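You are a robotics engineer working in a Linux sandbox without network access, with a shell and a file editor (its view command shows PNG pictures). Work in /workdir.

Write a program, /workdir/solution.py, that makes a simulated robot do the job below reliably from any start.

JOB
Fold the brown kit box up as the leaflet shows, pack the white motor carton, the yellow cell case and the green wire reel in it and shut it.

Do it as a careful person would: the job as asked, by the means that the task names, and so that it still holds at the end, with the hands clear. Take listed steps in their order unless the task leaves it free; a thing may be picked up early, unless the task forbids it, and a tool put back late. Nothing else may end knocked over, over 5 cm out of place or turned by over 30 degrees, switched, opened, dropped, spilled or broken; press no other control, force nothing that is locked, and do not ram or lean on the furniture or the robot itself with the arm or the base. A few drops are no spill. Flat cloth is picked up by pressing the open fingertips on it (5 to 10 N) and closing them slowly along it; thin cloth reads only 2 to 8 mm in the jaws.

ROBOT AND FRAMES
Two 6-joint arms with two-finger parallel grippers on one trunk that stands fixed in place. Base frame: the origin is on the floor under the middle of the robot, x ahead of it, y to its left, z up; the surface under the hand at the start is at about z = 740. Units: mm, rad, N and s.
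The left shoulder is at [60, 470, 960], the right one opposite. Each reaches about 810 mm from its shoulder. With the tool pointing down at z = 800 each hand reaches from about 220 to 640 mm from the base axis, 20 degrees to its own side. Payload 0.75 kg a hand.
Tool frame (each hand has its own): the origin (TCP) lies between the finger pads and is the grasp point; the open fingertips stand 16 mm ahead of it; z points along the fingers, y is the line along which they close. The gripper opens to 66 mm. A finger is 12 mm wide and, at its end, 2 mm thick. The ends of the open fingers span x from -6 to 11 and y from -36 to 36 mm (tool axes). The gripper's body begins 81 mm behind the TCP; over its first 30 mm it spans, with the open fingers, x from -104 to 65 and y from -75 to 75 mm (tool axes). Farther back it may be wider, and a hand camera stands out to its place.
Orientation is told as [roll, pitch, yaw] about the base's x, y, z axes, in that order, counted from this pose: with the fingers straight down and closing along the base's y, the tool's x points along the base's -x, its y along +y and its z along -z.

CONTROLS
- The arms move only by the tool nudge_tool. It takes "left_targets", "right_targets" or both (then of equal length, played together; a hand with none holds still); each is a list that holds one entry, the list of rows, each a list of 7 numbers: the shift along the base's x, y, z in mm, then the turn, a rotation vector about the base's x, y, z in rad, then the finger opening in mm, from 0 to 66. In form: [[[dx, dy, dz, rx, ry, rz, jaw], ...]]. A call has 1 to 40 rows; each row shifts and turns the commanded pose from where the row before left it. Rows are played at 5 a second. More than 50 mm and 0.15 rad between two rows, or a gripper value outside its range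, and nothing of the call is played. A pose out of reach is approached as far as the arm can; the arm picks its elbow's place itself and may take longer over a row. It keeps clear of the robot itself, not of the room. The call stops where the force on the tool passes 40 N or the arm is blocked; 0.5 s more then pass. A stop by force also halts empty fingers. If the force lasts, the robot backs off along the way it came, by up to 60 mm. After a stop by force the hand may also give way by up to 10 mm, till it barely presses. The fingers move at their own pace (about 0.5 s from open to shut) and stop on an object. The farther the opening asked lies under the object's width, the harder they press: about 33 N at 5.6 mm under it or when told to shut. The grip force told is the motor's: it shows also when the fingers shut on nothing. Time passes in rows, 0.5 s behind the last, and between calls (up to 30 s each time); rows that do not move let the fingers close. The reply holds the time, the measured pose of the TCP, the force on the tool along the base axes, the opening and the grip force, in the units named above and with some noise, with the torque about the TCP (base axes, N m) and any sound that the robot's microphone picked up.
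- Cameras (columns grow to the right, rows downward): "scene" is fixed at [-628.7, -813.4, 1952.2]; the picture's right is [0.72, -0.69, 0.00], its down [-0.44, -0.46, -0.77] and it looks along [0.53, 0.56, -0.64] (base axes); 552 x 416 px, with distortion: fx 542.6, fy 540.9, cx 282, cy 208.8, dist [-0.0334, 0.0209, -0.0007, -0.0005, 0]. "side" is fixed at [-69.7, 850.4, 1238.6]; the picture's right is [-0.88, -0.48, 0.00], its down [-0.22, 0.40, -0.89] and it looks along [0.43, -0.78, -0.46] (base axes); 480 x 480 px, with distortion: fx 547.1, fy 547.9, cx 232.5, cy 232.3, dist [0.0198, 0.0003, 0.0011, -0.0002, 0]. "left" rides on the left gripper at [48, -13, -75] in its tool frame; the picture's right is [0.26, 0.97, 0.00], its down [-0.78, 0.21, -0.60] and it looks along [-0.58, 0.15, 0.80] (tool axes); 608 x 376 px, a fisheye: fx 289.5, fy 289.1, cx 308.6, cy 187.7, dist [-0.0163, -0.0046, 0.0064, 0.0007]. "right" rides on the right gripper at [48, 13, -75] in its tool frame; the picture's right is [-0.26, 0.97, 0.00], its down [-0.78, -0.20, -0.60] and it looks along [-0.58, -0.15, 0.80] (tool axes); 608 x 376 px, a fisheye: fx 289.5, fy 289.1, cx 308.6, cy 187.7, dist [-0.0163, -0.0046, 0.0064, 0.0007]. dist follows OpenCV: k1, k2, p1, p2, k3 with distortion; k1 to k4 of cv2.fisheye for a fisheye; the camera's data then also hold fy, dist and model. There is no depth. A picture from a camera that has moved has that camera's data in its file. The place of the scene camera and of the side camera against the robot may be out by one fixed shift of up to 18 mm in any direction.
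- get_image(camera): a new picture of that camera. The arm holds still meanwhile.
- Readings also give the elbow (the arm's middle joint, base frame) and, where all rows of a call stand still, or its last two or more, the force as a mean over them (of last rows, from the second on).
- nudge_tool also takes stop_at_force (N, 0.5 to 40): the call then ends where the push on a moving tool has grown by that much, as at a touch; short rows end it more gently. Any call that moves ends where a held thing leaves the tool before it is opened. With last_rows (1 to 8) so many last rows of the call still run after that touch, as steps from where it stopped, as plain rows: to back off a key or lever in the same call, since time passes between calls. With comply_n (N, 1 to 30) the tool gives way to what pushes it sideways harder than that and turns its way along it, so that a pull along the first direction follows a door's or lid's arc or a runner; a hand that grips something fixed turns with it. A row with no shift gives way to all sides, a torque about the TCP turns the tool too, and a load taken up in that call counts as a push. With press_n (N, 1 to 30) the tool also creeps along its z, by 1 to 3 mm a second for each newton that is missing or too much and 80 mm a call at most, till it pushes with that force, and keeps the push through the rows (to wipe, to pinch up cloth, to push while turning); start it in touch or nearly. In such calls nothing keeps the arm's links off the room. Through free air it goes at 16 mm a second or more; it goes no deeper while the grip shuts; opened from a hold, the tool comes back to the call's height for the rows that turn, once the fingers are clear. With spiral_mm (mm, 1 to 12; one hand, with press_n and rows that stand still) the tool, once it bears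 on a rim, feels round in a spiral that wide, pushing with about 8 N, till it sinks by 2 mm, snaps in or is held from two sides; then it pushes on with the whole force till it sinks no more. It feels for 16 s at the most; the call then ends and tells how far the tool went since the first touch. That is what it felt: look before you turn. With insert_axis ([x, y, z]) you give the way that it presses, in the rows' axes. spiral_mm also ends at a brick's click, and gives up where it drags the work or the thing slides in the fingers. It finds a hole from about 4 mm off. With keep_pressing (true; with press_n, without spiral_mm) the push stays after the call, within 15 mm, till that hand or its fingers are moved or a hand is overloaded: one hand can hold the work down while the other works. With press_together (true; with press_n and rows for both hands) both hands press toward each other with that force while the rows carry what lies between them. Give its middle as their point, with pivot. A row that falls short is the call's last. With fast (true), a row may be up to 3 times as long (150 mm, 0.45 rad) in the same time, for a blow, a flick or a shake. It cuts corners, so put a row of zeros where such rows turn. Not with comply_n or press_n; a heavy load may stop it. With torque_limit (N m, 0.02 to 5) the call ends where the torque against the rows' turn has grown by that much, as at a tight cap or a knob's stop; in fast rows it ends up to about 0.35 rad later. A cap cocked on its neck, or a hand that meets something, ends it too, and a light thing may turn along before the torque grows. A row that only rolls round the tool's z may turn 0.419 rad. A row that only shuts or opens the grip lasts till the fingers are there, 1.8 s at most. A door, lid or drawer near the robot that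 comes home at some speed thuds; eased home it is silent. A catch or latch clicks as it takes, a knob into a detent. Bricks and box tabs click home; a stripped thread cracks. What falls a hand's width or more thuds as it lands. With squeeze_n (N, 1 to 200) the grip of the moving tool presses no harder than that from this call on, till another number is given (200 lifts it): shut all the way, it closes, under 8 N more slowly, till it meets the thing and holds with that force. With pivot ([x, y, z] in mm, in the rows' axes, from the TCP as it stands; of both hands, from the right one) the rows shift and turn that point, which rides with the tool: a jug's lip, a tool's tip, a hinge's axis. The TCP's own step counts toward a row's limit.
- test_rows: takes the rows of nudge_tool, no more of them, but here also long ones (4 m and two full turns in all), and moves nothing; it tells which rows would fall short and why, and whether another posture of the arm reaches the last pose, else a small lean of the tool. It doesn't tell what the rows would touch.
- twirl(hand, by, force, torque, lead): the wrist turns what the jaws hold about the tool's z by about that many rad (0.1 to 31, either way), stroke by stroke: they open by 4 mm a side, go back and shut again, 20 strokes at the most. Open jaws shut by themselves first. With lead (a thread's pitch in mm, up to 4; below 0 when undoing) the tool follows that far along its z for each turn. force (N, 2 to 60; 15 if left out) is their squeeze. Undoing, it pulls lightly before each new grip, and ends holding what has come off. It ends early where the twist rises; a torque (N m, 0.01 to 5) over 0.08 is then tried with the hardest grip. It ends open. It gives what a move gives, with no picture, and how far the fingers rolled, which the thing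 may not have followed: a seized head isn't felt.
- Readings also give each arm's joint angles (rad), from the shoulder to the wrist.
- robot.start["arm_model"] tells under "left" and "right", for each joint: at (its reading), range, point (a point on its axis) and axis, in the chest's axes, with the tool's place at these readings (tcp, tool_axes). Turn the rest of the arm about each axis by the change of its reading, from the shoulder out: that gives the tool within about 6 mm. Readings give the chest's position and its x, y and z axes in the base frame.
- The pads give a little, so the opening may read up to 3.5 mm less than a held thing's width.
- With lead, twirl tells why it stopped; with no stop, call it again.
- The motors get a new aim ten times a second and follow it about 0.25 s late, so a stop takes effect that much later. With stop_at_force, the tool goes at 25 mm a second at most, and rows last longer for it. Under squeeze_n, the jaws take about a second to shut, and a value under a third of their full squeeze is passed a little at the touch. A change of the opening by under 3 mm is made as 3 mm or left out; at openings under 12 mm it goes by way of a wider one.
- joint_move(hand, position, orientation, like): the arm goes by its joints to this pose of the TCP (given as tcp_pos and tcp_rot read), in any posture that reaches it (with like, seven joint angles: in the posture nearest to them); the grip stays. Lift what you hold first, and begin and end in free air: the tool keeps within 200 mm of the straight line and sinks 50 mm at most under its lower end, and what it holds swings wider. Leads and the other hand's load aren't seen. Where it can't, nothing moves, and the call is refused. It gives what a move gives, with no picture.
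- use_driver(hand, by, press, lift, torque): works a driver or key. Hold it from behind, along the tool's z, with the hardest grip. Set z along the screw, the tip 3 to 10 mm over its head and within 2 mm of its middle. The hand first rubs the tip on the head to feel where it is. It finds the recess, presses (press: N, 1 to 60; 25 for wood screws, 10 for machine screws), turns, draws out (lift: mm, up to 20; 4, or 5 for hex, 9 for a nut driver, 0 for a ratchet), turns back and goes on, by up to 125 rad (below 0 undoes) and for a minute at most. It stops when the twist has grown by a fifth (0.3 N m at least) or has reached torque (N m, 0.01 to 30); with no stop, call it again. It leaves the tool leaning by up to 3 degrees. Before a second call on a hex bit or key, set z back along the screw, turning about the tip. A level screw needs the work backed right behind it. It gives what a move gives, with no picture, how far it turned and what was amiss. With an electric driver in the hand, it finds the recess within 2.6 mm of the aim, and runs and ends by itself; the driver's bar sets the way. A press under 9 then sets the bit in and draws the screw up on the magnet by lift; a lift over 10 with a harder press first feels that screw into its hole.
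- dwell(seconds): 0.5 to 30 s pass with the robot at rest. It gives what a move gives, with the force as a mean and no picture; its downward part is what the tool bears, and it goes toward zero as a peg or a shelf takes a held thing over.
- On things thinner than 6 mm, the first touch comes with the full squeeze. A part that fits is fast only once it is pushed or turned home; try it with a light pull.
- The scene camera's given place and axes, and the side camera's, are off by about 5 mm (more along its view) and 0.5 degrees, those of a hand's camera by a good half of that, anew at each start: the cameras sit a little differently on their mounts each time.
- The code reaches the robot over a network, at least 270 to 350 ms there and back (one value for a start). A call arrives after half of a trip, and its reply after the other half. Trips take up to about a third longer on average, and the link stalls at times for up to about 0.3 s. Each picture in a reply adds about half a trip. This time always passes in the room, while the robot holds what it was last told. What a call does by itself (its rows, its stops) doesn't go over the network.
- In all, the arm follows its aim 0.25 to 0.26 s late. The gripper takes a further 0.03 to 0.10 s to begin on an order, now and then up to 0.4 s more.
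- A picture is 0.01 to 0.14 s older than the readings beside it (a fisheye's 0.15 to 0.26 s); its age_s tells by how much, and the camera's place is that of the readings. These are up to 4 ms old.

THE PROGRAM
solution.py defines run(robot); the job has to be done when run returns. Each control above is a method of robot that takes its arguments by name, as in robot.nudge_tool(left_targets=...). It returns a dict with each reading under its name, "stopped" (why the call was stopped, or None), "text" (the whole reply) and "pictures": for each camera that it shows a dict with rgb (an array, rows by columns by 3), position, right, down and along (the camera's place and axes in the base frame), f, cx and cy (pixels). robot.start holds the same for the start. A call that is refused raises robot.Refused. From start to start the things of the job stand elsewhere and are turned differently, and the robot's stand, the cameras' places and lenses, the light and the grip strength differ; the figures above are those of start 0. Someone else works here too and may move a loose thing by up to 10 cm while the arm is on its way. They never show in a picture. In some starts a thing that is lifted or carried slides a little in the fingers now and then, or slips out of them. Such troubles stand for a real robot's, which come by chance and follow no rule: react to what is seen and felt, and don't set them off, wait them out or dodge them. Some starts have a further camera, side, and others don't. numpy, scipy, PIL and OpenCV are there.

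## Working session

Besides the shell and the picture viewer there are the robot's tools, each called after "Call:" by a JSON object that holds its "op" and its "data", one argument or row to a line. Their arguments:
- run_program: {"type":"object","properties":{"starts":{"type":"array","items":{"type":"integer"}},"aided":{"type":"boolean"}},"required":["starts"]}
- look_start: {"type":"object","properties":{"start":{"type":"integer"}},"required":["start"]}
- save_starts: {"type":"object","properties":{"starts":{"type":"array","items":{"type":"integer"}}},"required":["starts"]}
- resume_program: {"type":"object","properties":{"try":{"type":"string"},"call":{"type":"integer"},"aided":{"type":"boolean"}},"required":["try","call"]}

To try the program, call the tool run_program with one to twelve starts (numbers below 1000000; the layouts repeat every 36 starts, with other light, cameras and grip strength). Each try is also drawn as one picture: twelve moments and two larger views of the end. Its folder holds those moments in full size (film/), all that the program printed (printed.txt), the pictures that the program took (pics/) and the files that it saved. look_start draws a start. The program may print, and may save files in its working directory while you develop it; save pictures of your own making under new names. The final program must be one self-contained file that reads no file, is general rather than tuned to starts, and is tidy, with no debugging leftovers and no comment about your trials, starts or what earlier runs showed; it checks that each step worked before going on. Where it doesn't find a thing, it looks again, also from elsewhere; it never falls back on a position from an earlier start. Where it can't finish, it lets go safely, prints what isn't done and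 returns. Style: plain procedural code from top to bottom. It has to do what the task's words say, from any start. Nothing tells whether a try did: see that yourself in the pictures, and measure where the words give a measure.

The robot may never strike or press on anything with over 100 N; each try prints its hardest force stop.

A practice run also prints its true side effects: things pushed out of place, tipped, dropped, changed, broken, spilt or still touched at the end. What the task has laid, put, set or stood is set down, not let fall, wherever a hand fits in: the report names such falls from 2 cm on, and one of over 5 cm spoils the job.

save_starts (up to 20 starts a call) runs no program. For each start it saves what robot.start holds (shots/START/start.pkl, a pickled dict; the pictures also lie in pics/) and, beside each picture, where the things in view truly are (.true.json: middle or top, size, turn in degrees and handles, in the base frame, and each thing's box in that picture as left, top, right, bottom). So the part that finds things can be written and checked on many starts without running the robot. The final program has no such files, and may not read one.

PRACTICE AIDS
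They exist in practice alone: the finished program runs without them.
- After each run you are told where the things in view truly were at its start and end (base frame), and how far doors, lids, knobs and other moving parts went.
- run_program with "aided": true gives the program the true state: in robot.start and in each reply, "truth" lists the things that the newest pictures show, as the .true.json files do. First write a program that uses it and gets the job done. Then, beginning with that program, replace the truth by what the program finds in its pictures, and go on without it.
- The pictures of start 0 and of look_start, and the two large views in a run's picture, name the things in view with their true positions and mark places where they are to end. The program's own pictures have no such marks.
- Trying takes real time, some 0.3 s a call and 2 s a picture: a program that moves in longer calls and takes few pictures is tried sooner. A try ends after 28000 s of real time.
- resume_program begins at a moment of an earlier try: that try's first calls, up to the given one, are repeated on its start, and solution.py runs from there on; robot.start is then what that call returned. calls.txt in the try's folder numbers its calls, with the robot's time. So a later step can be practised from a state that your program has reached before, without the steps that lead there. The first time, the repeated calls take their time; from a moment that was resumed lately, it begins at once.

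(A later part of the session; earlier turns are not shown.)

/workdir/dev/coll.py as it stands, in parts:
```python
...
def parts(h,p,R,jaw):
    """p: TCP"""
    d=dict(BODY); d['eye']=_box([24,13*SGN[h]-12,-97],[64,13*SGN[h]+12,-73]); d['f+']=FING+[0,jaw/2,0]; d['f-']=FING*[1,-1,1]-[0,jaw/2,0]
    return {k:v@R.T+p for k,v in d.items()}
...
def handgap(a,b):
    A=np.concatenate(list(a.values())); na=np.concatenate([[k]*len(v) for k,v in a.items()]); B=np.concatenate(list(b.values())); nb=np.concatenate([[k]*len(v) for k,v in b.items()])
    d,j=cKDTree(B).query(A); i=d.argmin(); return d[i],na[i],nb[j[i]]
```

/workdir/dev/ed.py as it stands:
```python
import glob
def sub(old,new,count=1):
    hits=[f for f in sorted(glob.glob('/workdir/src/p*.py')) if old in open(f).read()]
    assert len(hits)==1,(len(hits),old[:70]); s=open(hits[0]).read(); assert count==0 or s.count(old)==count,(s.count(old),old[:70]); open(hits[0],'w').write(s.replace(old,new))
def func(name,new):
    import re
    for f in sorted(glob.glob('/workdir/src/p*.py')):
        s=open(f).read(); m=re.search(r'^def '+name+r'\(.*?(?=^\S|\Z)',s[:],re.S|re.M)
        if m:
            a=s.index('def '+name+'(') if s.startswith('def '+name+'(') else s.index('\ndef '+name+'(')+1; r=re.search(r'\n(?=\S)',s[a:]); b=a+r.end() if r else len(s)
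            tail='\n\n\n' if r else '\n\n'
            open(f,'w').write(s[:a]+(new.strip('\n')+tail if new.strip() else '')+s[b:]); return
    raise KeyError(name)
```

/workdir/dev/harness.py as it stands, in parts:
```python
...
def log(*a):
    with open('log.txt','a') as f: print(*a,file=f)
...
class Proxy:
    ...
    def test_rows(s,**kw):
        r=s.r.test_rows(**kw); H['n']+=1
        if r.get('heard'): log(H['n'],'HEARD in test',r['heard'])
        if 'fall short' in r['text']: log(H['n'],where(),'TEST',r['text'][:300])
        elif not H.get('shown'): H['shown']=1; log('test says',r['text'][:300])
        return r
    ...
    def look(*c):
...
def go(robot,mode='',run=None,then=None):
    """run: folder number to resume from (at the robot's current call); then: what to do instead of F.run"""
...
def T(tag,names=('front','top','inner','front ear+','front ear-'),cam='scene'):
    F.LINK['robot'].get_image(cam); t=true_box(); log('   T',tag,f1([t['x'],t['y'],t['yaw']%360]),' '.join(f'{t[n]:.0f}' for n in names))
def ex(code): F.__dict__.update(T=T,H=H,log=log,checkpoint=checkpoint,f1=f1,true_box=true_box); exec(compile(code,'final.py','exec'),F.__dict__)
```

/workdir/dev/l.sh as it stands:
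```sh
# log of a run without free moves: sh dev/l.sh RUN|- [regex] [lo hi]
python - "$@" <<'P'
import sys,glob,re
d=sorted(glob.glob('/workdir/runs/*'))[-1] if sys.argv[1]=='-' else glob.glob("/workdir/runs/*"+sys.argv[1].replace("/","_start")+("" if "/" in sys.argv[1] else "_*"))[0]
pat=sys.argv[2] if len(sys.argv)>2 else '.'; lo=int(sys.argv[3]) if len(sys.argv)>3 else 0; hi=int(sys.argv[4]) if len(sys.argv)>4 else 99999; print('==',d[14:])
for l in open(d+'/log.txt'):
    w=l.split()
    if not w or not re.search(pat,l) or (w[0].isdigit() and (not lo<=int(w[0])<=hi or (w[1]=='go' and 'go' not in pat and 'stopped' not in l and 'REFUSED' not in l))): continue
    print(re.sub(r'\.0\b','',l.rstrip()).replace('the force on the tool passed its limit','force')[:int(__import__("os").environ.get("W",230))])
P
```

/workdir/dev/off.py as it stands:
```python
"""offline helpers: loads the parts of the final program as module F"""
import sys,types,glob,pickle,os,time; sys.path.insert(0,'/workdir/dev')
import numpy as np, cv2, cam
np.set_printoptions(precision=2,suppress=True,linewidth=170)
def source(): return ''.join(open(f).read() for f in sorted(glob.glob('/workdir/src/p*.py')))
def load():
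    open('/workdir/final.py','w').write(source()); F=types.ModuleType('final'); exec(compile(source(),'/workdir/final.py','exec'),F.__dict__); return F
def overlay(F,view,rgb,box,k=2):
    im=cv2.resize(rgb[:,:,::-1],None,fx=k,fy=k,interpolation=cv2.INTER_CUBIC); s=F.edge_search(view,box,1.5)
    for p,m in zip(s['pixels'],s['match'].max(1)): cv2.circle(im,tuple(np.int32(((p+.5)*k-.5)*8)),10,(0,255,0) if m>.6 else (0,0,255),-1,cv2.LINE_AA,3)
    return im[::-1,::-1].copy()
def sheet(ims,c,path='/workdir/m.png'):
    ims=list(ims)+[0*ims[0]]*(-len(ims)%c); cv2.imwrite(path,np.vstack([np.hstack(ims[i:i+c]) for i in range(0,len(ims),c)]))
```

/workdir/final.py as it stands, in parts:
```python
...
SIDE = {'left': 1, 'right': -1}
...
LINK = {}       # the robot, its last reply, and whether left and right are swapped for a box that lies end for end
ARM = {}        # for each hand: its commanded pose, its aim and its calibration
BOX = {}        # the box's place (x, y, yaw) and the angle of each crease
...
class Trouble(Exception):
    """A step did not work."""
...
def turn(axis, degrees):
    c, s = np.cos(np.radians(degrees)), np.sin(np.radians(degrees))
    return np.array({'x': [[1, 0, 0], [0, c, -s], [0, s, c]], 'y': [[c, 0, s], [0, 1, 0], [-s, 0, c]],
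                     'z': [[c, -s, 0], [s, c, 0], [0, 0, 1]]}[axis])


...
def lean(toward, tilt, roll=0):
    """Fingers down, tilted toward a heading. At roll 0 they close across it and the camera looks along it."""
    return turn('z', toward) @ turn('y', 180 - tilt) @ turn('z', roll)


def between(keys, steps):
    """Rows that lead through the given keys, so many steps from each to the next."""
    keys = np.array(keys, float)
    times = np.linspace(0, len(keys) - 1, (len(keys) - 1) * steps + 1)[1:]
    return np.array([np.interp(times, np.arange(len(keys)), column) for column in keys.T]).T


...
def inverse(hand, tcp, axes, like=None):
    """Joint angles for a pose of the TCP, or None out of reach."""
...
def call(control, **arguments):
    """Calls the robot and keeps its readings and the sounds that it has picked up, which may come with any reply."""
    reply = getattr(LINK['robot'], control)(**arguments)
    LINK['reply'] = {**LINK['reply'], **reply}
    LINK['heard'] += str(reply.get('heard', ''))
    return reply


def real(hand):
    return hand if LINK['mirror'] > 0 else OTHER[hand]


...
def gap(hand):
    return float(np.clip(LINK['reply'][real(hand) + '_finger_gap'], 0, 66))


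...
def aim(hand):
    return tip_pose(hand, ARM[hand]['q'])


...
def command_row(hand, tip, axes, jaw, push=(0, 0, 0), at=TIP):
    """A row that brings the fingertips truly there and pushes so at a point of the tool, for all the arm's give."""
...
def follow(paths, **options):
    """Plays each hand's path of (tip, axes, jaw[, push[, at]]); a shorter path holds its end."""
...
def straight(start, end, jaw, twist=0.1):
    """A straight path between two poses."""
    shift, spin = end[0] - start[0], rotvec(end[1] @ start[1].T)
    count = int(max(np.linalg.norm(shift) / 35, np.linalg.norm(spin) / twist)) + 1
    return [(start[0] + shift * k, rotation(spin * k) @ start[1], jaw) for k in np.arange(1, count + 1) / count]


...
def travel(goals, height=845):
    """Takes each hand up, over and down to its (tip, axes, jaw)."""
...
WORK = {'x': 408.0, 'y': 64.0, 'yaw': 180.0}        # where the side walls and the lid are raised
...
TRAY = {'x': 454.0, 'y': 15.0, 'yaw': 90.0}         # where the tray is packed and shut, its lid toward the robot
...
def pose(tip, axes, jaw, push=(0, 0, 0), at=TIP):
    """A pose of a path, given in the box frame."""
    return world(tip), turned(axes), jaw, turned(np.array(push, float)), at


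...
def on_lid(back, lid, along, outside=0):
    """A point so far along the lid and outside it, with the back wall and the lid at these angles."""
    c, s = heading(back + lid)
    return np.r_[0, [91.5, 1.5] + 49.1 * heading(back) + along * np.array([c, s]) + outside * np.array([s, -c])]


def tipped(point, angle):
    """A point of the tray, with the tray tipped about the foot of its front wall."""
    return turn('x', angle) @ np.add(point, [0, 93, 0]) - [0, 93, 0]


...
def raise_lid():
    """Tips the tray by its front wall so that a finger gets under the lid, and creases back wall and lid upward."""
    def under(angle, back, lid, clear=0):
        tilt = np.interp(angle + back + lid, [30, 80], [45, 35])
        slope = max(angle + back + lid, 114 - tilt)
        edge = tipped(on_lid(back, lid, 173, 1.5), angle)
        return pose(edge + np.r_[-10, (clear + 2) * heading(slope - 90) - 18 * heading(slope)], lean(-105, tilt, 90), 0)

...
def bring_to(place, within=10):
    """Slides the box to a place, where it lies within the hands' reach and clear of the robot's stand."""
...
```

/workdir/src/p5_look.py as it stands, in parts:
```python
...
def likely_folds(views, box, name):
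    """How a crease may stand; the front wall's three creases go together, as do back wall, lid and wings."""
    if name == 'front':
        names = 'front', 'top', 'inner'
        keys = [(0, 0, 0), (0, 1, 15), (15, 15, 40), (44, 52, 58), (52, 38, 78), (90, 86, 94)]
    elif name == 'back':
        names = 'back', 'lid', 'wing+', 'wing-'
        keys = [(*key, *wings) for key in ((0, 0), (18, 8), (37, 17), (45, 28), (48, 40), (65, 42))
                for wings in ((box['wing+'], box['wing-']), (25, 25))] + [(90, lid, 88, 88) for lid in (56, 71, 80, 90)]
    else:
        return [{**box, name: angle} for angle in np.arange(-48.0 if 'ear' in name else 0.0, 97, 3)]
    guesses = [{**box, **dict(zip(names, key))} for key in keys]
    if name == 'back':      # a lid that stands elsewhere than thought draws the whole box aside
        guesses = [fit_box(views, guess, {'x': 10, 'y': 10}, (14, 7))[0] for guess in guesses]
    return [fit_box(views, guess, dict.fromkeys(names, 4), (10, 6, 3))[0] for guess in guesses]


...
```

```bash
cd /workdir/dev; cat > x20.py <<'E'
def at_crease(hand, name, out, front, jaw):
    """The jaws round a flap of the raised lid, the front fingertip so far outside its crease and before the lid."""
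    s, raised = SIDE[hand], turn('x', BOX['back'] + BOX['lid'])
    spot, slant, roll = ((-5 * s, 173 + out), 10, 90) if name == 'flap' else ((s * (82 + out), 122), 70, -90)
    tip = on_lid(BOX['back'], BOX['lid'], 0) + raised @ [*spot, front - jaw / 2]
    return pose(tip, raised @ lean(-90 - s * slant, 90, s * roll), jaw)


def hold_lid(hand):
    """Pinches the raised lid from the side, across its flat wing."""
    travel({hand: at_crease(hand, 'wing', 62, 38, 66)}, 950)
    keys = (40, 38, 66), (15, 38, 66), (-16, 38, 66), (-16, 20, 40), *[(-16, 0, 0)] * 5
    follow({hand: [at_crease(hand, 'wing', *key) for key in keys]}, squeeze_n=200)
    if not 1 < gap(hand) < 8:
        raise Trouble('the lid is not between the fingers')


def push_round(hand, name):
    """The front fingertip pushes a flap of the held lid round from behind, till the jaws close on it and the lid."""
    keys = [(60, -22, 20), (24, -22, 20), (24, -6, 20), (23, 4, 20), (19, 15, 30), (10, 22, 38), (0, 25, 38),
            (-12, 26, 38), (-23, 27, 38)]
    travel({hand: at_crease(hand, name, *keys[0])}, 950)
    follow({hand: [at_crease(hand, name, *key) for key in between(keys, 3)]
            + [at_crease(hand, name, out, 29.5, 31) for out in (-26, -30, -34, -36, -36)]}, squeeze_n=15)


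def back_off(hand, name):
    keys = (-36, 29.5, 31), (-20, 30, 42), (0, 30, 42), (25, 30, 42), (62, 30, 42)
    follow({hand: [at_crease(hand, name, *key) for key in between(keys, 3)]}, squeeze_n=200)
E
cat > /tmp/k.py <<'E'
import off; F=off.load(); import numpy as np, coll
exec(open('x20.py').read(),F.__dict__)
F.BOX.update(F.TRAY)
def P(h,*a):
    p,R,j=F.at_crease(h,*a)[:3]; tcp=p-R@F.TIP; q=F.inverse(h,tcp,R); d=coll.parts(h,tcp,R,j)
    return d,q
for b,l in ((36,15),(40,18),(47,28)):
  F.BOX.update(back=b,lid=l); print(b,l)
  for k in ((60,-22,20),(24,-22,20),(-36,29.5,31)):
    for name,other in (('wing',('wing',-16,0,0)),('flap',('wing',-16,0,0)),('wing',('flap',-32,4,6))):
        d,q=P('left',name,*k); e,_=P('right',*other); A=np.concatenate(list(d.values()))
        print('  ',name,k,q.round(2),'zmin',A[:,2].min().round(),'xmin',A[:,0].min().round(),other[0],coll.handgap(d,e))
E
PYTHONPATH=.:$PYTHONPATH python /tmp/k.py; W=100 sh l.sh 120/13 "LOOK" 300 390;  W=100 sh l.sh 120/14 "LOOK" 400 520; W=100 sh l.sh 120/16 "LOOK" 300 390
```

```text
36 15
   wing (60, -22, 20) [ 0.75  0.48  2.77  2.56  1.39 -0.77] zmin 774.0 xmin 123.0 wing (np.float64(205.37013897256165), np.str_('f-'), np.str_('f-'))
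   flap (60, -22, 20) [ 1.67  0.34  1.67 -0.78  1.13  0.38] zmin 923.0 xmin -29.0 wing (np.float64(119.35827921606848), np.str_('f+'), np.str_('f-'))
   wing (60, -22, 20) [ 0.75  0.48  2.77  2.56  1.39 -0.77] zmin 774.0 xmin 123.0 flap (np.float64(122.36109951225751), np.str_('eye'), np.str_('d405'))
   wing (24, -22, 20) [ 0.89  0.47  2.68  2.69  1.31 -0.72] zmin 774.0 xmin 123.0 wing (np.float64(169.53804435820223), np.str_('f-'), np.str_('f-'))
   flap (24, -22, 20) [ 1.62  0.37  1.72 -0.81  1.04  0.41] zmin 895.0 xmin -7.0 wing (np.float64(91.26822275051883), np.str_('f+'), np.str_('f-'))
   wing (24, -22, 20) [ 0.89  0.47  2.68  2.69  1.31 -0.72] zmin 774.0 xmin 123.0 flap (np.float64(91.17748911112135), np.str_('eye'), np.str_('d405'))
   wing (-36, 29.5, 31) [ 0.93  0.38  2.46  2.67  1.03 -0.57] zmin 803.0 xmin 159.0 wing (np.float64(108.58094978767939), np.str_('f+'), np.str_('f-'))
   flap (-36, 29.5, 31) [ 1.45  0.41  1.72 -0.86  0.9   0.33] zmin 874.0 xmin 67.0 wing (np.float64(55.50370010773513), np.str_('f-'), np.str_('f-'))
   wing (-36, 29.5, 31) [ 0.93  0.38  2.46  2.67  1.03 -0.57] zmin 803.0 xmin 159.0 flap (np.float64(37.568397985437336), np.str_('f+'), np.str_('f+'))
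40 18
   wing (60, -22, 20) [ 0.68  0.36  2.74  2.43  1.25 -0.56] zmin 785.0 xmin 144.0 wing (np.float64(205.37013897256162), np.str_('f-'), np.str_('f-'))
   flap (60, -22, 20) [ 1.57  0.28  1.62 -0.62  1.12  0.19] zmin 947.0 xmin 15.0 wing (np.float64(119.35827921606835), np.str_('f+'), np.str_('f-'))
   wing (60, -22, 20) [ 0.68  0.36  2.74  2.43  1.25 -0.56] zmin 785.0 xmin 144.0 flap (np.float64(122.36109951225744), np.str_('eye'), np.str_('d405'))
   wing (24, -22, 20) [ 0.82  0.37  2.66  2.56  1.18 -0.52] zmin 785.0 xmin 144.0 wing (np.float64(169.53804435820223), np.str_('f-'), np.str_('f-'))
   flap (24, -22, 20) [ 1.52  0.32  1.67 -0.64  1.02  0.21] zmin 916.0 xmin 34.0 wing (np.float64(91.26822275051872), np.str_('f+'), np.str_('f-'))
   wing (24, -22, 20) [ 0.82  0.37  2.66  2.56  1.18 -0.52] zmin 785.0 xmin 144.0 flap (np.float64(91.17748911112126), np.str_('eye'), np.str_('d405'))
   wing (-36, 29.5, 31) [ 0.87  0.34  2.42  2.53  0.95 -0.36] zmin 810.0 xmin 183.0 wing (np.float64(108.58094978767939), np.str_('f+'), np.str_('f-'))
   flap (-36, 29.5, 31) [ 1.36  0.39  1.66 -0.66  0.89  0.11] zmin 887.0 xmin 105.0 wing (np.float64(55.5037001077351), np.str_('f-'), np.str_('f-'))
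   wing (-36, 29.5, 31) [ 0.87  0.34  2.42  2.53  0.95 -0.36] zmin 810.0 xmin 183.0 flap (np.float64(37.56839798543729), np.str_('f+'), np.str_('f+'))
47 28
   wing (60, -22, 20) [0.53 0.22 2.6  2.07 1.06 0.02] zmin 811.0 xmin 183.0 wing (np.float64(205.37013897256162), np.str_('f-'), np.str_('f-'))
   flap (60, -22, 20) [ 1.29  0.29  1.38 -0.21  1.23 -0.26] zmin 990.0 xmin 130.0 wing (np.float64(119.35827921606848), np.str_('f+'), np.str_('f-'))
   wing (60, -22, 20) [0.53 0.22 2.6  2.07 1.06 0.02] zmin 811.0 xmin 183.0 flap (np.float64(122.36109951225755), np.str_('eye'), np.str_('d405'))
   wing (24, -22, 20) [0.66 0.25 2.53 2.18 1.   0.03] zmin 811.0 xmin 183.0 wing (np.float64(169.53804435820223), np.str_('f-'), np.str_('f-'))
   flap (24, -22, 20) [ 1.27  0.32  1.45 -0.21  1.13 -0.26] zmin 955.0 xmin 139.0 wing (np.float64(91.26822275051892), np.str_('f+'), np.str_('f-'))
   wing (24, -22, 20) [0.66 0.25 2.53 2.18 1.   0.03] zmin 811.0 xmin 183.0 flap (np.float64(91.1774891111214), np.str_('eye'), np.str_('d405'))
   wing (-36, 29.5, 31) [0.72 0.33 2.26 2.14 0.88 0.2 ] zmin 823.0 xmin 228.0 wing (np.float64(108.58094978767939), np.str_('f+'), np.str_('f-'))
   flap (-36, 29.5, 31) [ 1.15  0.43  1.44 -0.19  1.01 -0.37] zmin 908.0 xmin 199.0 wing (np.float64(55.50370010773512), np.str_('f-'), np.str_('f-'))
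   wing (-36, 29.5, 31) [0.72 0.33 2.26 2.14 0.88 0.2 ] zmin 823.0 xmin 228.0 flap (np.float64(37.568397985437336), np.str_('f+'), np.str_('f+'))
== 120_start13
301 LOOK ('back ear-',) [432.4 48.5 181.4] err [1.6 -6.3 -1.1] side+=93/90 fear+=91/88 bear+=89/88 s
358 LOOK ('front',) [436.7 48.6 181.5] err [2 -6.8 -1] front=92/89 top=88/92 inner=92/87 side+=93/91
370 LOOK () [409.6 156.7 180.4] err [4.2 -6.2 -1] front=92/89 top=88/92 inner=92/87 side+=93/91 fear
382 LOOK () [400.5 172.7 180.4] err [4.8 -6.1 -1.2] front=92/89 top=88/92 inner=92/87 side+=93/91 fe
== 120_start14
403 LOOK ('back ear+',) [441.5 45.6 179.7] err [-8 -2.4 -0.3] side+=92/89 fear+=91/88 bear+=89/88 si
426 LOOK ('back ear-',) [441.1 44.9 179.7] err [-8.9 -2 -0.2] side+=92/89 fear+=91/88 bear+=89/88 si
485 LOOK ('front',) [445.1 47.4 179.4] err [-8.8 -2.5 -0.2] front=92/89 top=90/91 inner=91/88 side+=
497 LOOK () [417.1 155.2 179.9] err [-7.8 -2.8 -0.5] front=92/89 top=90/91 inner=91/88 side+=92/91 f
509 LOOK () [412.9 167.6 179.5] err [-7.8 -2.7 -0.3] front=92/89 top=90/91 inner=91/88 side+=92/91 f
== 120_start16
301 LOOK ('back ear-',) [425.6 43.4 181.4] err [0.8 -5 -0.6] side+=91/89 fear+=91/89 bear+=90/88 sid
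366 LOOK ('front',) [423.9 46.3 179.3] err [1 -5 -0.7] front=92/89 top=84/92 inner=94/87 side+=91/91
378 LOOK () [409.1 155.1 180] err [1.4 -4.8 -0.7] front=92/89 top=84/92 inner=94/87 side+=91/91 fear
390 LOOK () [402.2 172.2 180.1] err [1.4 -5 -0.6] front=92/89 top=84/92 inner=94/87 side+=91/91 fear
```

```bash
cd /workdir/dev; cat > /tmp/e.py <<'E'
from ed import *
sub("edge = tipped(on_lid(back, lid, 173, 1.5), angle)","edge = tipped(on_lid(back, lid, 213, 1.5), angle)")
E
PYTHONPATH=. python /tmp/e.py; cat > ../solution.py <<'E'
import sys; sys.path.insert(0,'/workdir/dev')
import harness
def run(robot): harness.go(robot,'',('120',358),lambda: harness.ex(open('/workdir/dev/x20.py').read()+'''
N=('back','lid','wing+','wing-','flap')
bring_to(WORK)
H['split']=4
raise_lid()
H['split']=0
look('back')
bring_to(TRAY)
'''))
E
```

```text
(no output)
```

Call:
{"op": "resume_program", "data": {
  "try": "120_start13",
  "call": 358,
  "aided": true
}}

```text
start 13: the program ran to its end; ended at 775 s after 79 calls; force stops 0; side effects: none; picture: runs/122_start13/film.png
truly, at the start (base frame, mm): brown kit box middle [424.0, -4.0, 741.0], turned 172.0 degrees; white motor carton middle [397.0, 407.0, 755.0], turned -170.0 degrees; brown kit box inside top [424.0, -6.0, 743.0], turned 172.0 degrees; yellow cell case middle [402.0, -403.0, 751.0], turned 171.0 degrees; green wire reel middle [285.0, 298.0, 754.0], turned -109.0 degrees; brown kit box right back ear middle [299.0, -105.0, 741.0], turned to 0.0 degrees (shut 90.0, open 0.0); brown kit box back wall middle [409.0, -120.0, 741.0], turned to -0.0 degrees (shut 90.0, open 0.0); brown kit box right side middle [314.0, 10.0, 741.0], turned to 0.0 degrees (shut 90.0, open 0.0);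 brown kit box right lid wing middle [294.0, -220.0, 741.0], turned to 0.0 degrees (shut 90.0, open 0.0); brown kit box right front ear middle [330.0, 127.0, 741.0], turned to -0.0 degrees (shut 90.0, open 0.0); brown kit box lid middle [395.0, -230.0, 741.0], turned to 0.0 degrees (shut 90.0, open 0.0); brown kit box left back ear middle [519.0, -134.0, 741.0], turned to 0.0 degrees (shut 90.0, open 0.0); brown kit box left side middle [535.0, -19.0, 741.0], turned to 0.0 degrees (shut 90.0, open 0.0); brown kit box front wall middle [440.0, 111.0, 741.0], turned to -0.0 degrees (shut 90.0, open 0.0); brown kit box wall top middle [443.0, 139.0, 741.0], turned to -0.0 degrees (shut 90.0, open 0.0); brown kit box inner wall middle [447.0, 166.0, 741.0], turned to 0.0 degrees (shut 90.0, open 0.0)
truly, at the end (base frame, mm): brown kit box middle [453.0, 21.0, 741.0], turned 91.0 degrees; white motor carton middle [397.0, 407.0, 755.0], turned -170.0 degrees; brown kit box inside top [452.0, 21.0, 743.0], turned 91.0 degrees; yellow cell case middle [410.0, -426.0, 751.0], turned -179.0 degrees; green wire reel middle [307.0, 465.0, 754.0], turned -79.0 degrees; brown kit box right lid wing middle [272.0, 118.0, 847.0], turned to 0.2 degrees (shut 90.0, open 0.0); brown kit box left lid wing middle [276.0, -84.0, 847.0], turned to 0.2 degrees (shut 90.0, open 0.0); brown kit box right side middle [451.0, 107.0, 766.0], turned to 90.8 degrees (shut 90.0, open 0.0); brown kit box left side middle [455.0, -64.0, 766.0], turned to 91.5 degrees (shut 90.0, open 0.0); brown kit box right back ear middle [363.0, 78.0, 766.0], turned to 87.8 degrees (shut 90.0, open 0.0); brown kit box left back ear middle [366.0, -39.0, 765.0], turned to 88.2 degrees (shut 90.0, open 0.0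); brown kit box lid flap middle [217.0, 16.0, 933.0], turned to 0.0 degrees (shut 90.0, open 0.0); brown kit box lid middle [276.0, 17.0, 845.0], turned to 17.1 degrees (shut 90.0, open 0.0); brown kit box right front ear middle [540.0, 80.0, 766.0], turned to 89.6 degrees (shut 90.0, open 0.0); brown kit box left front ear middle [543.0, -33.0, 765.0], turned to 89.6 degrees (shut 90.0, open 0.0); brown kit box wall top middle [542.0, 23.0, 791.0], turned to 87.4 degrees (shut 90.0, open 0.0)
truly, parts that move: brown kit box right back ear turns from 90 (shut) to 0 (open) degrees: 0 at the start, -76.5 to 154.1 on the way, 87.8 at the end; brown kit box back wall turns from 90 (shut) to 0 (open) degrees: -0 at the start, -2.3 to 40 on the way, 39.2 at the end; brown kit box right side turns from 90 (shut) to 0 (open) degrees: 0 at the start, 0 to 160.3 on the way, 90.8 at the end; brown kit box right lid wing turns from 90 (shut) to 0 (open) degrees: 0 at the start, 0 to 0.2 on the way, 0.2 at the end; brown kit box right front ear turns from 90 (shut) to 0 (open) degrees: -0 at the start, -76.5 to 154.3 on the way, 89.6 at the end; brown kit box lid turns from 90 (shut) to 0 (open) degrees: 0 at the start, -1.2 to 43.1 on the way, 17.1 at the end; brown kit box left back ear turns from 90 (shut) to 0 (open) degrees: 0 at the start, -75.5 to 154.5 on the way, 88.2 at the end; brown kit box left side turns from 90 (shut) to 0 (open) degrees: 0 at the start, 0 to 160.1 on the way, 91.5 at the end
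```

```bash
cd /workdir/dev; W=260 sh l.sh - "LOOK|row|TROUBLE|TEST" | sed -E 's/(front|top|inner|side.|fear.|bear.)=[-0-9/?]+ ?//g'
```

```text
== 122_start13
test says every row is in reach
370 LOOK () [410.9 68.8 181.4] err [3.1 -6.2 -1] 
      row 4 [410.9 68.7 181.4] 
      row 8 [410.7 70.2 181.5] 
      row 9 [410.7 70.2 181.5] 
      row 4 [412.1 73.2 181.6] 
      row 8 [412.2 81.7 181.9] 
      row 4 [412.3 80.3 181.7] 
      row 8 [412.6 80.6 181.6] lid=5 
      row 12 [412.7 79.3 181.7] lid=17 
      row 16 [413.2 75.5 182] lid=22 
      row 20 [413.6 72.8 182.3] lid=22 
      row 24 [412.6 71.3 182.2] lid=21 
      row 28 [412.8 70.9 182.2] lid=28 
      row 32 [418.1 74.4 184.3] lid=43 flap=-7 
      row 4 [415.5 71.7 183.6] lid=30 
      row 8 [415.3 71.2 183.3] lid=21 
      row 12 [415.3 71 183.3] lid=18 
      row 4 [415.1 70.4 183.1] back=40 lid=18 
      row 6 [415.1 70.5 183.1] back=40 lid=18 
425 LOOK ('back',) [415.1 70.4 183.2] err [2.7 -7.3 -1] back=40/40 lid=14/18 wing+=25/0 wing-=7/0
437 LOOK () [453.3 21.3 91.4] err [0.1 -6.5 -0.8] back=40/40? lid=14/17 wing+=25/0 wing-=7/0
```

```bash
cd /workdir/dev; cat > /tmp/e.py <<'E'
from ed import *
sub("""                for wings in ((box['wing+'], box['wing-']), (25, 25))]""","""                for wings in sprung]""")
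sub("""        names = 'back', 'lid', 'wing+', 'wing-'
""","""        names = 'back', 'lid', 'wing+', 'wing-'
        sprung = {(min(box['wing+'], most), min(box['wing-'], most)) for most in (25, 180)}
""")
E
PYTHONPATH=. python /tmp/e.py; grep -n -A9 "elif name == 'back'" ../src/p5_look.py; cat > ../solution.py <<'E'
import sys; sys.path.insert(0,'/workdir/dev')
import harness
harness.angles=lambda b,t=None:' '.join(f"{n}={b[n]:.0f}"+(f"/{t[n]:.0f}" if t else '') for n in ('back','lid','wing+','wing-','flap'))
def run(robot): harness.go(robot,'',('122',437),lambda: harness.ex(open('/workdir/dev/x20.py').read()+'''
N=('back','lid','wing+','wing-','flap')
BOX.update({'wing+':0,'wing-':0})
look('back')
H['cam']='side'
H['split']=3
hold_lid('right')
push_round('left','wing')
call('dwell',seconds=2); T('',N)
back_off('left','wing')
push_round('left','flap')
follow({'left':[at_crease('left','flap',-34,f,j) for f,j in ((20,20),(10,10),(4,0),(4,0),(4,0),(4,0))]},squeeze_n=200)
follow({'right':[at_crease('right','wing',*k) for k in ((-16,10,20),(-16,10,20),(10,10,20),(40,10,20),(60,10,20))]})
push_round('right','wing')
call('dwell',seconds=2); T('',N)
back_off('right','wing')
back_off('left','flap')
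H['split']=0
look('wing+','wing-','flap')
'''))
E
ls ../runs/122_start13/pics | grep -c side
```

```text
140:    elif name == 'back':
141-        names = 'back', 'lid', 'wing+', 'wing-'
142-        sprung = {(min(box['wing+'], most), min(box['wing-'], most)) for most in (25, 180)}
143-        keys = [(*key, *wings) for key in ((0, 0), (18, 8), (37, 17), (45, 28), (48, 40), (65, 42))
144-                for wings in sprung] + [(90, lid, 88, 88) for lid in (56, 71, 80, 90)]
145-    else:
146-        return [{**box, name: angle} for angle in np.arange(-48.0 if 'ear' in name else 0.0, 97, 3)]
147-    guesses = [{**box, **dict(zip(names, key))} for key in keys]
148-    if name == 'back':      # a lid that stands elsewhere than thought draws the whole box aside
149-        guesses = [fit_box(views, guess, {'x': 10, 'y': 10}, (14, 7))[0] for guess in guesses]
0
```

Call:
{"op": "resume_program", "data": {
  "try": "122_start13",
  "call": 437,
  "aided": true
}}

```text
start 13: the program ran to its end; ended at 799 s after 18 calls; force stops 0; side effects: kit box lid is still touched; picture: runs/123_start13/film.png
truly, at the start (base frame, mm): brown kit box middle [424.0, -4.0, 741.0], turned 172.0 degrees; white motor carton middle [397.0, 407.0, 755.0], turned -170.0 degrees; brown kit box inside top [424.0, -6.0, 743.0], turned 172.0 degrees; yellow cell case middle [402.0, -403.0, 751.0], turned 171.0 degrees; green wire reel middle [285.0, 298.0, 754.0], turned -109.0 degrees; brown kit box right back ear middle [299.0, -105.0, 741.0], turned to 0.0 degrees (shut 90.0, open 0.0); brown kit box back wall middle [409.0, -120.0, 741.0], turned to -0.0 degrees (shut 90.0, open 0.0); brown kit box right side middle [314.0, 10.0, 741.0], turned to 0.0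 degrees (shut 90.0, open 0.0); brown kit box right lid wing middle [294.0, -220.0, 741.0], turned to 0.0 degrees (shut 90.0, open 0.0); brown kit box right front ear middle [330.0, 127.0, 741.0], turned to -0.0 degrees (shut 90.0, open 0.0); brown kit box lid middle [395.0, -230.0, 741.0], turned to 0.0 degrees (shut 90.0, open 0.0); brown kit box left back ear middle [519.0, -134.0, 741.0], turned to 0.0 degrees (shut 90.0, open 0.0); brown kit box left side middle [535.0, -19.0, 741.0], turned to 0.0 degrees (shut 90.0, open 0.0); brown kit box front wall middle [440.0, 111.0, 741.0], turned to -0.0 degrees (shut 90.0, open 0.0); brown kit box wall top middle [443.0, 139.0, 741.0], turned to -0.0 degrees (shut 90.0, open 0.0); brown kit box inner wall middle [447.0, 166.0, 741.0], turned to 0.0 degrees (shut 90.0, open 0.0)
truly, at the end (base frame, mm): brown kit box middle [454.0, 20.0, 742.0], turned 91.0 degrees; white motor carton middle [397.0, 407.0, 755.0], turned -170.0 degrees; brown kit box inside top [452.0, 20.0, 743.0], turned 91.0 degrees; yellow cell case middle [410.0, -426.0, 751.0], turned -179.0 degrees; green wire reel middle [307.0, 465.0, 754.0], turned -79.0 degrees; brown kit box left lid wing middle [276.0, -85.0, 847.0], turned to 0.2 degrees (shut 90.0, open 0.0); brown kit box lid middle [276.0, 16.0, 844.0], turned to 16.8 degrees (shut 90.0, open 0.0); brown kit box lid flap middle [216.0, 15.0, 932.0], turned to 0.0 degrees (shut 90.0, open 0.0); brown kit box left back ear middle [366.0, -40.0, 765.0], turned to 88.2 degrees (shut 90.0, open 0.0); brown kit box back wall middle [343.0, 18.0, 757.0], turned to 39.1 degrees (shut 90.0, open 0.0); brown kit box right lid wing middle [272.0, 117.0, 847.0], turned to 0.2 degrees (shut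 90.0, open 0.0); brown kit box right back ear middle [364.0, 77.0, 766.0], turned to 87.8 degrees (shut 90.0, open 0.0); brown kit box left side middle [456.0, -66.0, 766.0], turned to 91.5 degrees (shut 90.0, open 0.0); brown kit box right side middle [452.0, 106.0, 767.0], turned to 90.8 degrees (shut 90.0, open 0.0); brown kit box wall top middle [543.0, 22.0, 791.0], turned to 87.4 degrees (shut 90.0, open 0.0); brown kit box inner wall middle [539.0, 22.0, 767.0], turned to 91.7 degrees (shut 90.0, open 0.0)
truly, parts that move: brown kit box right back ear turns from 90 (shut) to 0 (open) degrees: 0 at the start, 0 to 90 on the way, 87.8 at the end; brown kit box back wall turns from 90 (shut) to 0 (open) degrees: -0 at the start, -2.3 to 90.5 on the way, 39.1 at the end; brown kit box right side turns from 90 (shut) to 0 (open) degrees: 0 at the start, 0 to 90.8 on the way, 90.8 at the end; brown kit box right lid wing turns from 90 (shut) to 0 (open) degrees: 0 at the start, 0 to 0.2 on the way, 0.2 at the end; brown kit box right front ear turns from 90 (shut) to 0 (open) degrees: -0 at the start, -0 to -0 on the way, -0 at the end; brown kit box lid turns from 90 (shut) to 0 (open) degrees: 0 at the start, -1.2 to 43.1 on the way, 16.8 at the end; brown kit box left back ear turns from 90 (shut) to 0 (open) degrees: 0 at the start, 0 to 88.3 on the way, 88.2 at the end; brown kit box left side turns from 90 (shut) to 0 (open) degrees: 0 at the start, 0 to 91.5 on the way, 91.5 at the end
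trouble a pose is out of reach
```

```bash
cd /workdir/dev; W=200 sh l.sh - "."
```

```text
== 123_start13
test says every row is in reach
445 LOOK ('back',) [453.3 21.2 91.4] err [0.6 -7 -0.9] back=39/39 lid=17/17 wing+=2/0 wing-=1/0 flap=0/0
449 hold_lid:13 r [-67.8 194.4 137.5] d[-1.8 -2.4 3.2] r[-0.3 -0.2 0.3] F[-5 3 3] g66
      row 3 [453.3 21.2 91.4] back=39 lid=17 wing+=0 wing-=0 flap=0
451 hold_lid:13 r [-65.7 197.9 135.2] d[0.3 1.1 0.9] r[-0.4 -0.5 0.2] F[2 -2 4] g1.9
      row 6 [454 20.5 91.3] back=39 lid=17 wing+=0 wing-=0 flap=0
453 hold_lid:13 r [-66 197.9 134.9] d[0 1 0.6] r[-0.3 -0.5 0.1] F[2 -2 4] g1.9
      row 9 [454.1 20.2 91.4] back=39 lid=17 wing+=0 wing-=0 flap=0
455 push_round:22 TEST left hand would fall short: row 30 (row 30: the arm would meet the robot's body; short by 9 mm and 0 rad; no clear posture reaches the last pose from here; it does with the tool
TROUBLE a pose is out of reach
wall 49 t 798.3
```

```bash
cd /workdir/dev; cat > ../solution.py <<'E'
import sys; sys.path.insert(0,'/workdir/dev')
import harness
def run(robot): harness.go(robot,'',('123',445),lambda: harness.ex(open('/workdir/dev/x20.py').read()+'''
import re
def P(hand,x,u,front,jaw,slant,roll,tilt=0):
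    s, raised = SIDE[hand], turn('x', BOX['back'] + BOX['lid'])
    tip = on_lid(BOX['back'], BOX['lid'], 173) + raised @ [s*x,u, front - jaw / 2]
    return pose(tip, raised @ lean(-90 - s * slant, 90+tilt, s * roll), jaw)
def probe(hand,p):
    kept=dict(ARM[hand])
    try:
        rows=[command_row(hand,*q) for q in straight(aim(hand),p[:2],p[2])][:40]
        t=LINK['robot'].r.test_rows(**{real(hand)+'_targets':[rows]})['text']
        m=re.findall(r'short by (\\d+)',t); out='ok' if 'fall short' not in t else ('B' if 'body' in t else '?')+m[-1]
    except Trouble: out='X'
    ARM[hand]=kept; return out
travel({'left':P('left',130,-51,50,40,70,-90)},950)
x0=BOX['x']; b0=BOX['back']
for dx,back in ((0,b0),(0,b0-4),(14,b0-4)):
  BOX['x']=x0+dx; BOX['back']=back
  for slant in (50,60,70,85):
    log(dx,round(back),slant,[probe('left',P('left',x,u,f,j,slant,-90)) for x,u,f,j in ((106,-51,-15,10),(106,-51,-22,20),(106,15,-22,20),(106,-30,-22,20),(130,-51,-15,10),(130,-51,-22,20),(142,-51,-22,20),(135,-51,38,66))])
BOX['x']=x0; BOX['back']=b0
travel({'left':P('left',0,60,50,40,10,90)},1000)
for dx,back in ((0,b0),(0,b0-5)):
  BOX['x']=x0+dx; BOX['back']=back
  log('flap',[probe('left',P('left',x,u,f,j,10,90)) for x,u,f,j in ((0,24,-22,20),(0,45,-22,20),(0,60,-22,20),(0,60,-32,20))])
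'''))
E
```

```text
(no output)
```

Call:
{"op": "resume_program", "data": {
  "try": "123_start13",
  "call": 445,
  "aided": false
}}

```text
start 13: the program ran to its end; ended at 829 s after 92 calls; force stops 0; side effects: none; picture: runs/124_start13/film.png
truly, at the start (base frame, mm): brown kit box middle [424.0, -4.0, 741.0], turned 172.0 degrees; white motor carton middle [397.0, 407.0, 755.0], turned -170.0 degrees; brown kit box inside top [424.0, -6.0, 743.0], turned 172.0 degrees; yellow cell case middle [402.0, -403.0, 751.0], turned 171.0 degrees; green wire reel middle [285.0, 298.0, 754.0], turned -109.0 degrees; brown kit box right back ear middle [299.0, -105.0, 741.0], turned to 0.0 degrees (shut 90.0, open 0.0); brown kit box back wall middle [409.0, -120.0, 741.0], turned to -0.0 degrees (shut 90.0, open 0.0); brown kit box right side middle [314.0, 10.0, 741.0], turned to 0.0 degrees (shut 90.0, open 0.0); brown kit box right lid wing middle [294.0, -220.0, 741.0], turned to 0.0 degrees (shut 90.0, open 0.0); brown kit box right front ear middle [330.0, 127.0, 741.0], turned to -0.0 degrees (shut 90.0, open 0.0); brown kit box lid middle [395.0, -230.0, 741.0], turned to 0.0 degrees (shut 90.0, open 0.0); brown kit box left back ear middle [519.0, -134.0, 741.0], turned to 0.0 degrees (shut 90.0, open 0.0); brown kit box left side middle [535.0, -19.0, 741.0], turned to 0.0 degrees (shut 90.0, open 0.0); brown kit box front wall middle [440.0, 111.0, 741.0], turned to -0.0 degrees (shut 90.0, open 0.0); brown kit box wall top middle [443.0, 139.0, 741.0], turned to -0.0 degrees (shut 90.0, open 0.0); brown kit box inner wall middle [447.0, 166.0, 741.0], turned to 0.0 degrees (shut 90.0, open 0.0)
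truly, at the end (base frame, mm): brown kit box middle [453.0, 21.0, 741.0], turned 91.0 degrees; white motor carton middle [397.0, 407.0, 755.0], turned -170.0 degrees; brown kit box inside top [452.0, 21.0, 743.0], turned 91.0 degrees; yellow cell case middle [410.0, -426.0, 751.0], turned -179.0 degrees; green wire reel middle [307.0, 465.0, 754.0], turned -79.0 degrees; brown kit box lid flap middle [217.0, 16.0, 933.0], turned to 0.0 degrees (shut 90.0, open 0.0); brown kit box lid middle [276.0, 17.0, 845.0], turned to 17.1 degrees (shut 90.0, open 0.0); brown kit box right lid wing middle [272.0, 118.0, 847.0], turned to 0.2 degrees (shut 90.0, open 0.0); brown kit box left lid wing middle [276.0, -84.0, 847.0], turned to 0.2 degrees (shut 90.0, open 0.0); brown kit box back wall middle [343.0, 19.0, 757.0], turned to 39.2 degrees (shut 90.0, open 0.0); brown kit box right back ear middle [363.0, 78.0, 766.0], turned to 87.8 degrees (shut 90.0, open 0.0); brown kit box left back ear middle [366.0, -39.0, 765.0], turned to 88.2 degrees (shut 90.0, open 0.0); brown kit box left side middle [455.0, -64.0, 766.0], turned to 91.5 degrees (shut 90.0, open 0.0); brown kit box right side middle [451.0, 107.0, 766.0], turned to 90.8 degrees (shut 90.0, open 0.0); brown kit box wall top middle [542.0, 23.0, 791.0], turned to 87.4 degrees (shut 90.0, open 0.0); brown kit box inner wall middle [538.0, 23.0, 767.0], turned to 91.7 degrees (shut 90.0, open 0.0)
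truly, parts that move: brown kit box right back ear turns from 90 (shut) to 0 (open) degrees: 0 at the start, 0 to 87.8 on the way, 87.8 at the end; brown kit box back wall turns from 90 (shut) to 0 (open) degrees: -0 at the start, -0 to 39.2 on the way, 39.2 at the end; brown kit box right side turns from 90 (shut) to 0 (open) degrees: 0 at the start, 0 to 90.8 on the way, 90.8 at the end; brown kit box right lid wing turns from 90 (shut) to 0 (open) degrees: 0 at the start, 0 to 0.2 on the way, 0.2 at the end; brown kit box right front ear turns from 90 (shut) to 0 (open) degrees: -0 at the start, -0 to -0 on the way, -0 at the end; brown kit box lid turns from 90 (shut) to 0 (open) degrees: 0 at the start, 0 to 17.1 on the way, 17.1 at the end; brown kit box left back ear turns from 90 (shut) to 0 (open) degrees: 0 at the start, 0 to 88.2 on the way, 88.2 at the end; brown kit box left side turns from 90 (shut) to 0 (open) degrees: 0 at the start, 0 to 91.5 on the way, 91.5 at the end
```

```bash
cd /workdir/dev; tail -20 $(ls -d ../runs/* | tail -1)/log.txt | cut -c1-200
```

```text
test says every row is in reach
447 go <module>:44 l [129.9 172.9 149.1] d[-0.1 1.1 -1.8] r[-0.3 0.2 -0.2] F[-1 -3 5] g39.6  
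0 39 50 ['ok', 'X', '?15', 'X', 'ok', 'ok', 'ok', 'ok']
0 39 60 ['ok', 'ok', 'ok', 'ok', 'ok', 'ok', 'ok', 'ok']
0 39 70 ['ok', 'B11', 'ok', 'ok', 'ok', 'B10', 'B10', 'ok']
0 39 85 ['B9', 'B21', 'ok', 'B16', 'B9', 'B4', 'B17', 'ok']
0 35 50 ['X', 'X', 'X', '?14', 'X', 'X', 'X', 'ok']
0 35 60 ['B4', 'B19', 'X', 'ok', 'B4', 'B17', 'B17', 'ok']
0 35 70 ['B20', 'B6', 'ok', 'B8', 'B18', 'B6', 'B6', 'ok']
0 35 85 ['B22', 'B8', 'ok', 'B10', 'B4', 'B12', 'B11', 'ok']
14 35 50 ['X', 'X', 'X', 'X', 'ok', 'X', 'X', 'ok']
14 35 60 ['B3', 'B16', 'X', 'ok', 'B3', 'B15', 'B15', 'ok']
14 35 70 ['B13', 'B26', 'ok', 'B7', 'B12', 'B24', 'B24', 'ok']
14 35 85 ['B9', 'B22', 'ok', 'B22', 'B8', 'B22', 'B17', 'ok']
449 go <module>:51 l [0.7 231.6 243.7] d[0.7 -1.4 0.3] r[-0.2 -0.0 0.1] F[-2 0 3] g39.6  
flap ['ok', 'ok', 'ok', 'ok']
flap ['ok', 'ok', 'ok', 'ok']
wall 17 t 826.4
```

```bash
cd /workdir/dev; python - <<'E'
s=open('x20.py').read()
s=s.replace("(s * (82 + out), 122), 70","(s * (82 + out), 137), 70")
s=s.replace("""[(60, -22, 20), (24, -22, 20), (24, -6, 20), (23, 4, 20), (19, 15, 30), (10, 22, 38), (0, 25, 38),
            (-12, 26, 38), (-23, 27, 38)]""","""[(58, -14, 0), (24, -14, 0), (24, -4, 0), (23, 6, 14), (19, 15, 26), (10, 22, 38), (0, 25, 38),
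            (-12, 26, 38), (-23, 27, 38)]""")
open('x20.py','w').write(s)
E
cat > ../solution.py <<'E'
import sys; sys.path.insert(0,'/workdir/dev')
import harness
harness.angles=lambda b,t=None:' '.join(f"{n}={b[n]:.0f}"+(f"/{t[n]:.0f}" if t else '') for n in ('back','lid','wing+','wing-','flap'))
def run(robot): harness.go(robot,'',('123',445),lambda: harness.ex(open('/workdir/dev/x20.py').read()+'''
N=('back','lid','wing+','wing-','flap')
H['cam']='scene'
hold_lid('right')
H['split']=3
push_round('left','wing')
call('dwell',seconds=2); T('',N)
H['split']=0
back_off('left','wing'); T('',N)
H['split']=3
push_round('left','flap')
H['split']=0
follow({'left':[at_crease('left','flap',-34,f,j) for f,j in ((20,20),(10,10),(4,0),(4,0),(4,0),(4,0))]},squeeze_n=200); T('',N)
follow({'right':[at_crease('right','wing',*k) for k in ((-16,10,20),(-16,10,20),(10,10,20),(40,10,20),(60,10,20))]}); T('',N)
H['split']=3
push_round('right','wing')
H['split']=0
call('dwell',seconds=2); T('',N)
back_off('right','wing')
back_off('left','flap')
look('wing+','wing-','flap')
'''))
E
```

```text
(no output)
```

Call:
{"op": "resume_program", "data": {
  "try": "123_start13",
  "call": 445,
  "aided": true
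}}

```text
start 13: the program ran to its end; ended at 910 s after 98 calls; force stops 0; side effects: none; picture: runs/125_start13/film.png
truly, at the start (base frame, mm): brown kit box middle [424.0, -4.0, 741.0], turned 172.0 degrees; white motor carton middle [397.0, 407.0, 755.0], turned -170.0 degrees; brown kit box inside top [424.0, -6.0, 743.0], turned 172.0 degrees; yellow cell case middle [402.0, -403.0, 751.0], turned 171.0 degrees; green wire reel middle [285.0, 298.0, 754.0], turned -109.0 degrees; brown kit box right back ear middle [299.0, -105.0, 741.0], turned to 0.0 degrees (shut 90.0, open 0.0); brown kit box back wall middle [409.0, -120.0, 741.0], turned to -0.0 degrees (shut 90.0, open 0.0); brown kit box right side middle [314.0, 10.0, 741.0], turned to 0.0 degrees (shut 90.0, open 0.0); brown kit box right lid wing middle [294.0, -220.0, 741.0], turned to 0.0 degrees (shut 90.0, open 0.0); brown kit box right front ear middle [330.0, 127.0, 741.0], turned to -0.0 degrees (shut 90.0, open 0.0); brown kit box lid middle [395.0, -230.0, 741.0], turned to 0.0 degrees (shut 90.0, open 0.0); brown kit box left back ear middle [519.0, -134.0, 741.0], turned to 0.0 degrees (shut 90.0, open 0.0); brown kit box left side middle [535.0, -19.0, 741.0], turned to 0.0 degrees (shut 90.0, open 0.0); brown kit box front wall middle [440.0, 111.0, 741.0], turned to -0.0 degrees (shut 90.0, open 0.0); brown kit box wall top middle [443.0, 139.0, 741.0], turned to -0.0 degrees (shut 90.0, open 0.0); brown kit box inner wall middle [447.0, 166.0, 741.0], turned to 0.0 degrees (shut 90.0, open 0.0)
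truly, at the end (base frame, mm): brown kit box middle [392.0, 37.0, 741.0], turned 95.0 degrees; white motor carton middle [397.0, 407.0, 755.0], turned -170.0 degrees; brown kit box inside top [390.0, 37.0, 743.0], turned 95.0 degrees; yellow cell case middle [410.0, -426.0, 751.0], turned -179.0 degrees; green wire reel middle [307.0, 465.0, 754.0], turned -79.0 degrees; brown kit box right side middle [384.0, 123.0, 766.0], turned to 90.7 degrees (shut 90.0, open 0.0); brown kit box left lid wing middle [210.0, -82.0, 835.0], turned to 2.3 degrees (shut 90.0, open 0.0); brown kit box right lid wing middle [191.0, 120.0, 835.0], turned to 1.2 degrees (shut 90.0, open 0.0); brown kit box left side middle [400.0, -49.0, 766.0], turned to 91.4 degrees (shut 90.0, open 0.0); brown kit box right back ear middle [297.0, 87.0, 766.0], turned to 87.1 degrees (shut 90.0, open 0.0); brown kit box wall top middle [480.0, 45.0, 791.0], turned to 87.2 degrees (shut 90.0, open 0.0); brown kit box left back ear middle [309.0, -30.0, 765.0], turned to 87.9 degrees (shut 90.0, open 0.0); brown kit box inner wall middle [476.0, 45.0, 767.0], turned to 92.0 degrees (shut 90.0, open 0.0); brown kit box front wall middle [483.0, 45.0, 766.0], turned to 89.4 degrees (shut 90.0, open 0.0); brown kit box lid flap middle [161.0, 15.0, 907.0], turned to 100.5 degrees (shut 90.0, open 0.0); brown kit box lid middle [202.0, 19.0, 832.0], turned to 15.1 degrees (shut 90.0, open 0.0)
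truly, parts that move: brown kit box right back ear turns from 90 (shut) to 0 (open) degrees: 0 at the start, 0 to 87.8 on the way, 87.1 at the end; brown kit box back wall turns from 90 (shut) to 0 (open) degrees: -0 at the start, -0 to 39.2 on the way, 32.8 at the end; brown kit box right side turns from 90 (shut) to 0 (open) degrees: 0 at the start, 0 to 90.8 on the way, 90.7 at the end; brown kit box right lid wing turns from 90 (shut) to 0 (open) degrees: 0 at the start, 0 to 7 on the way, 1.2 at the end; brown kit box right front ear turns from 90 (shut) to 0 (open) degrees: -0 at the start, -0 to -0 on the way, -0 at the end; brown kit box lid turns from 90 (shut) to 0 (open) degrees: 0 at the start, 0 to 40.6 on the way, 15.1 at the end; brown kit box left back ear turns from 90 (shut) to 0 (open) degrees: 0 at the start, 0 to 88.2 on the way, 87.9 at the end; brown kit box left side turns from 90 (shut) to 0 (open) degrees: 0 at the start, 0 to 91.5 on the way, 91.4 at the end
```

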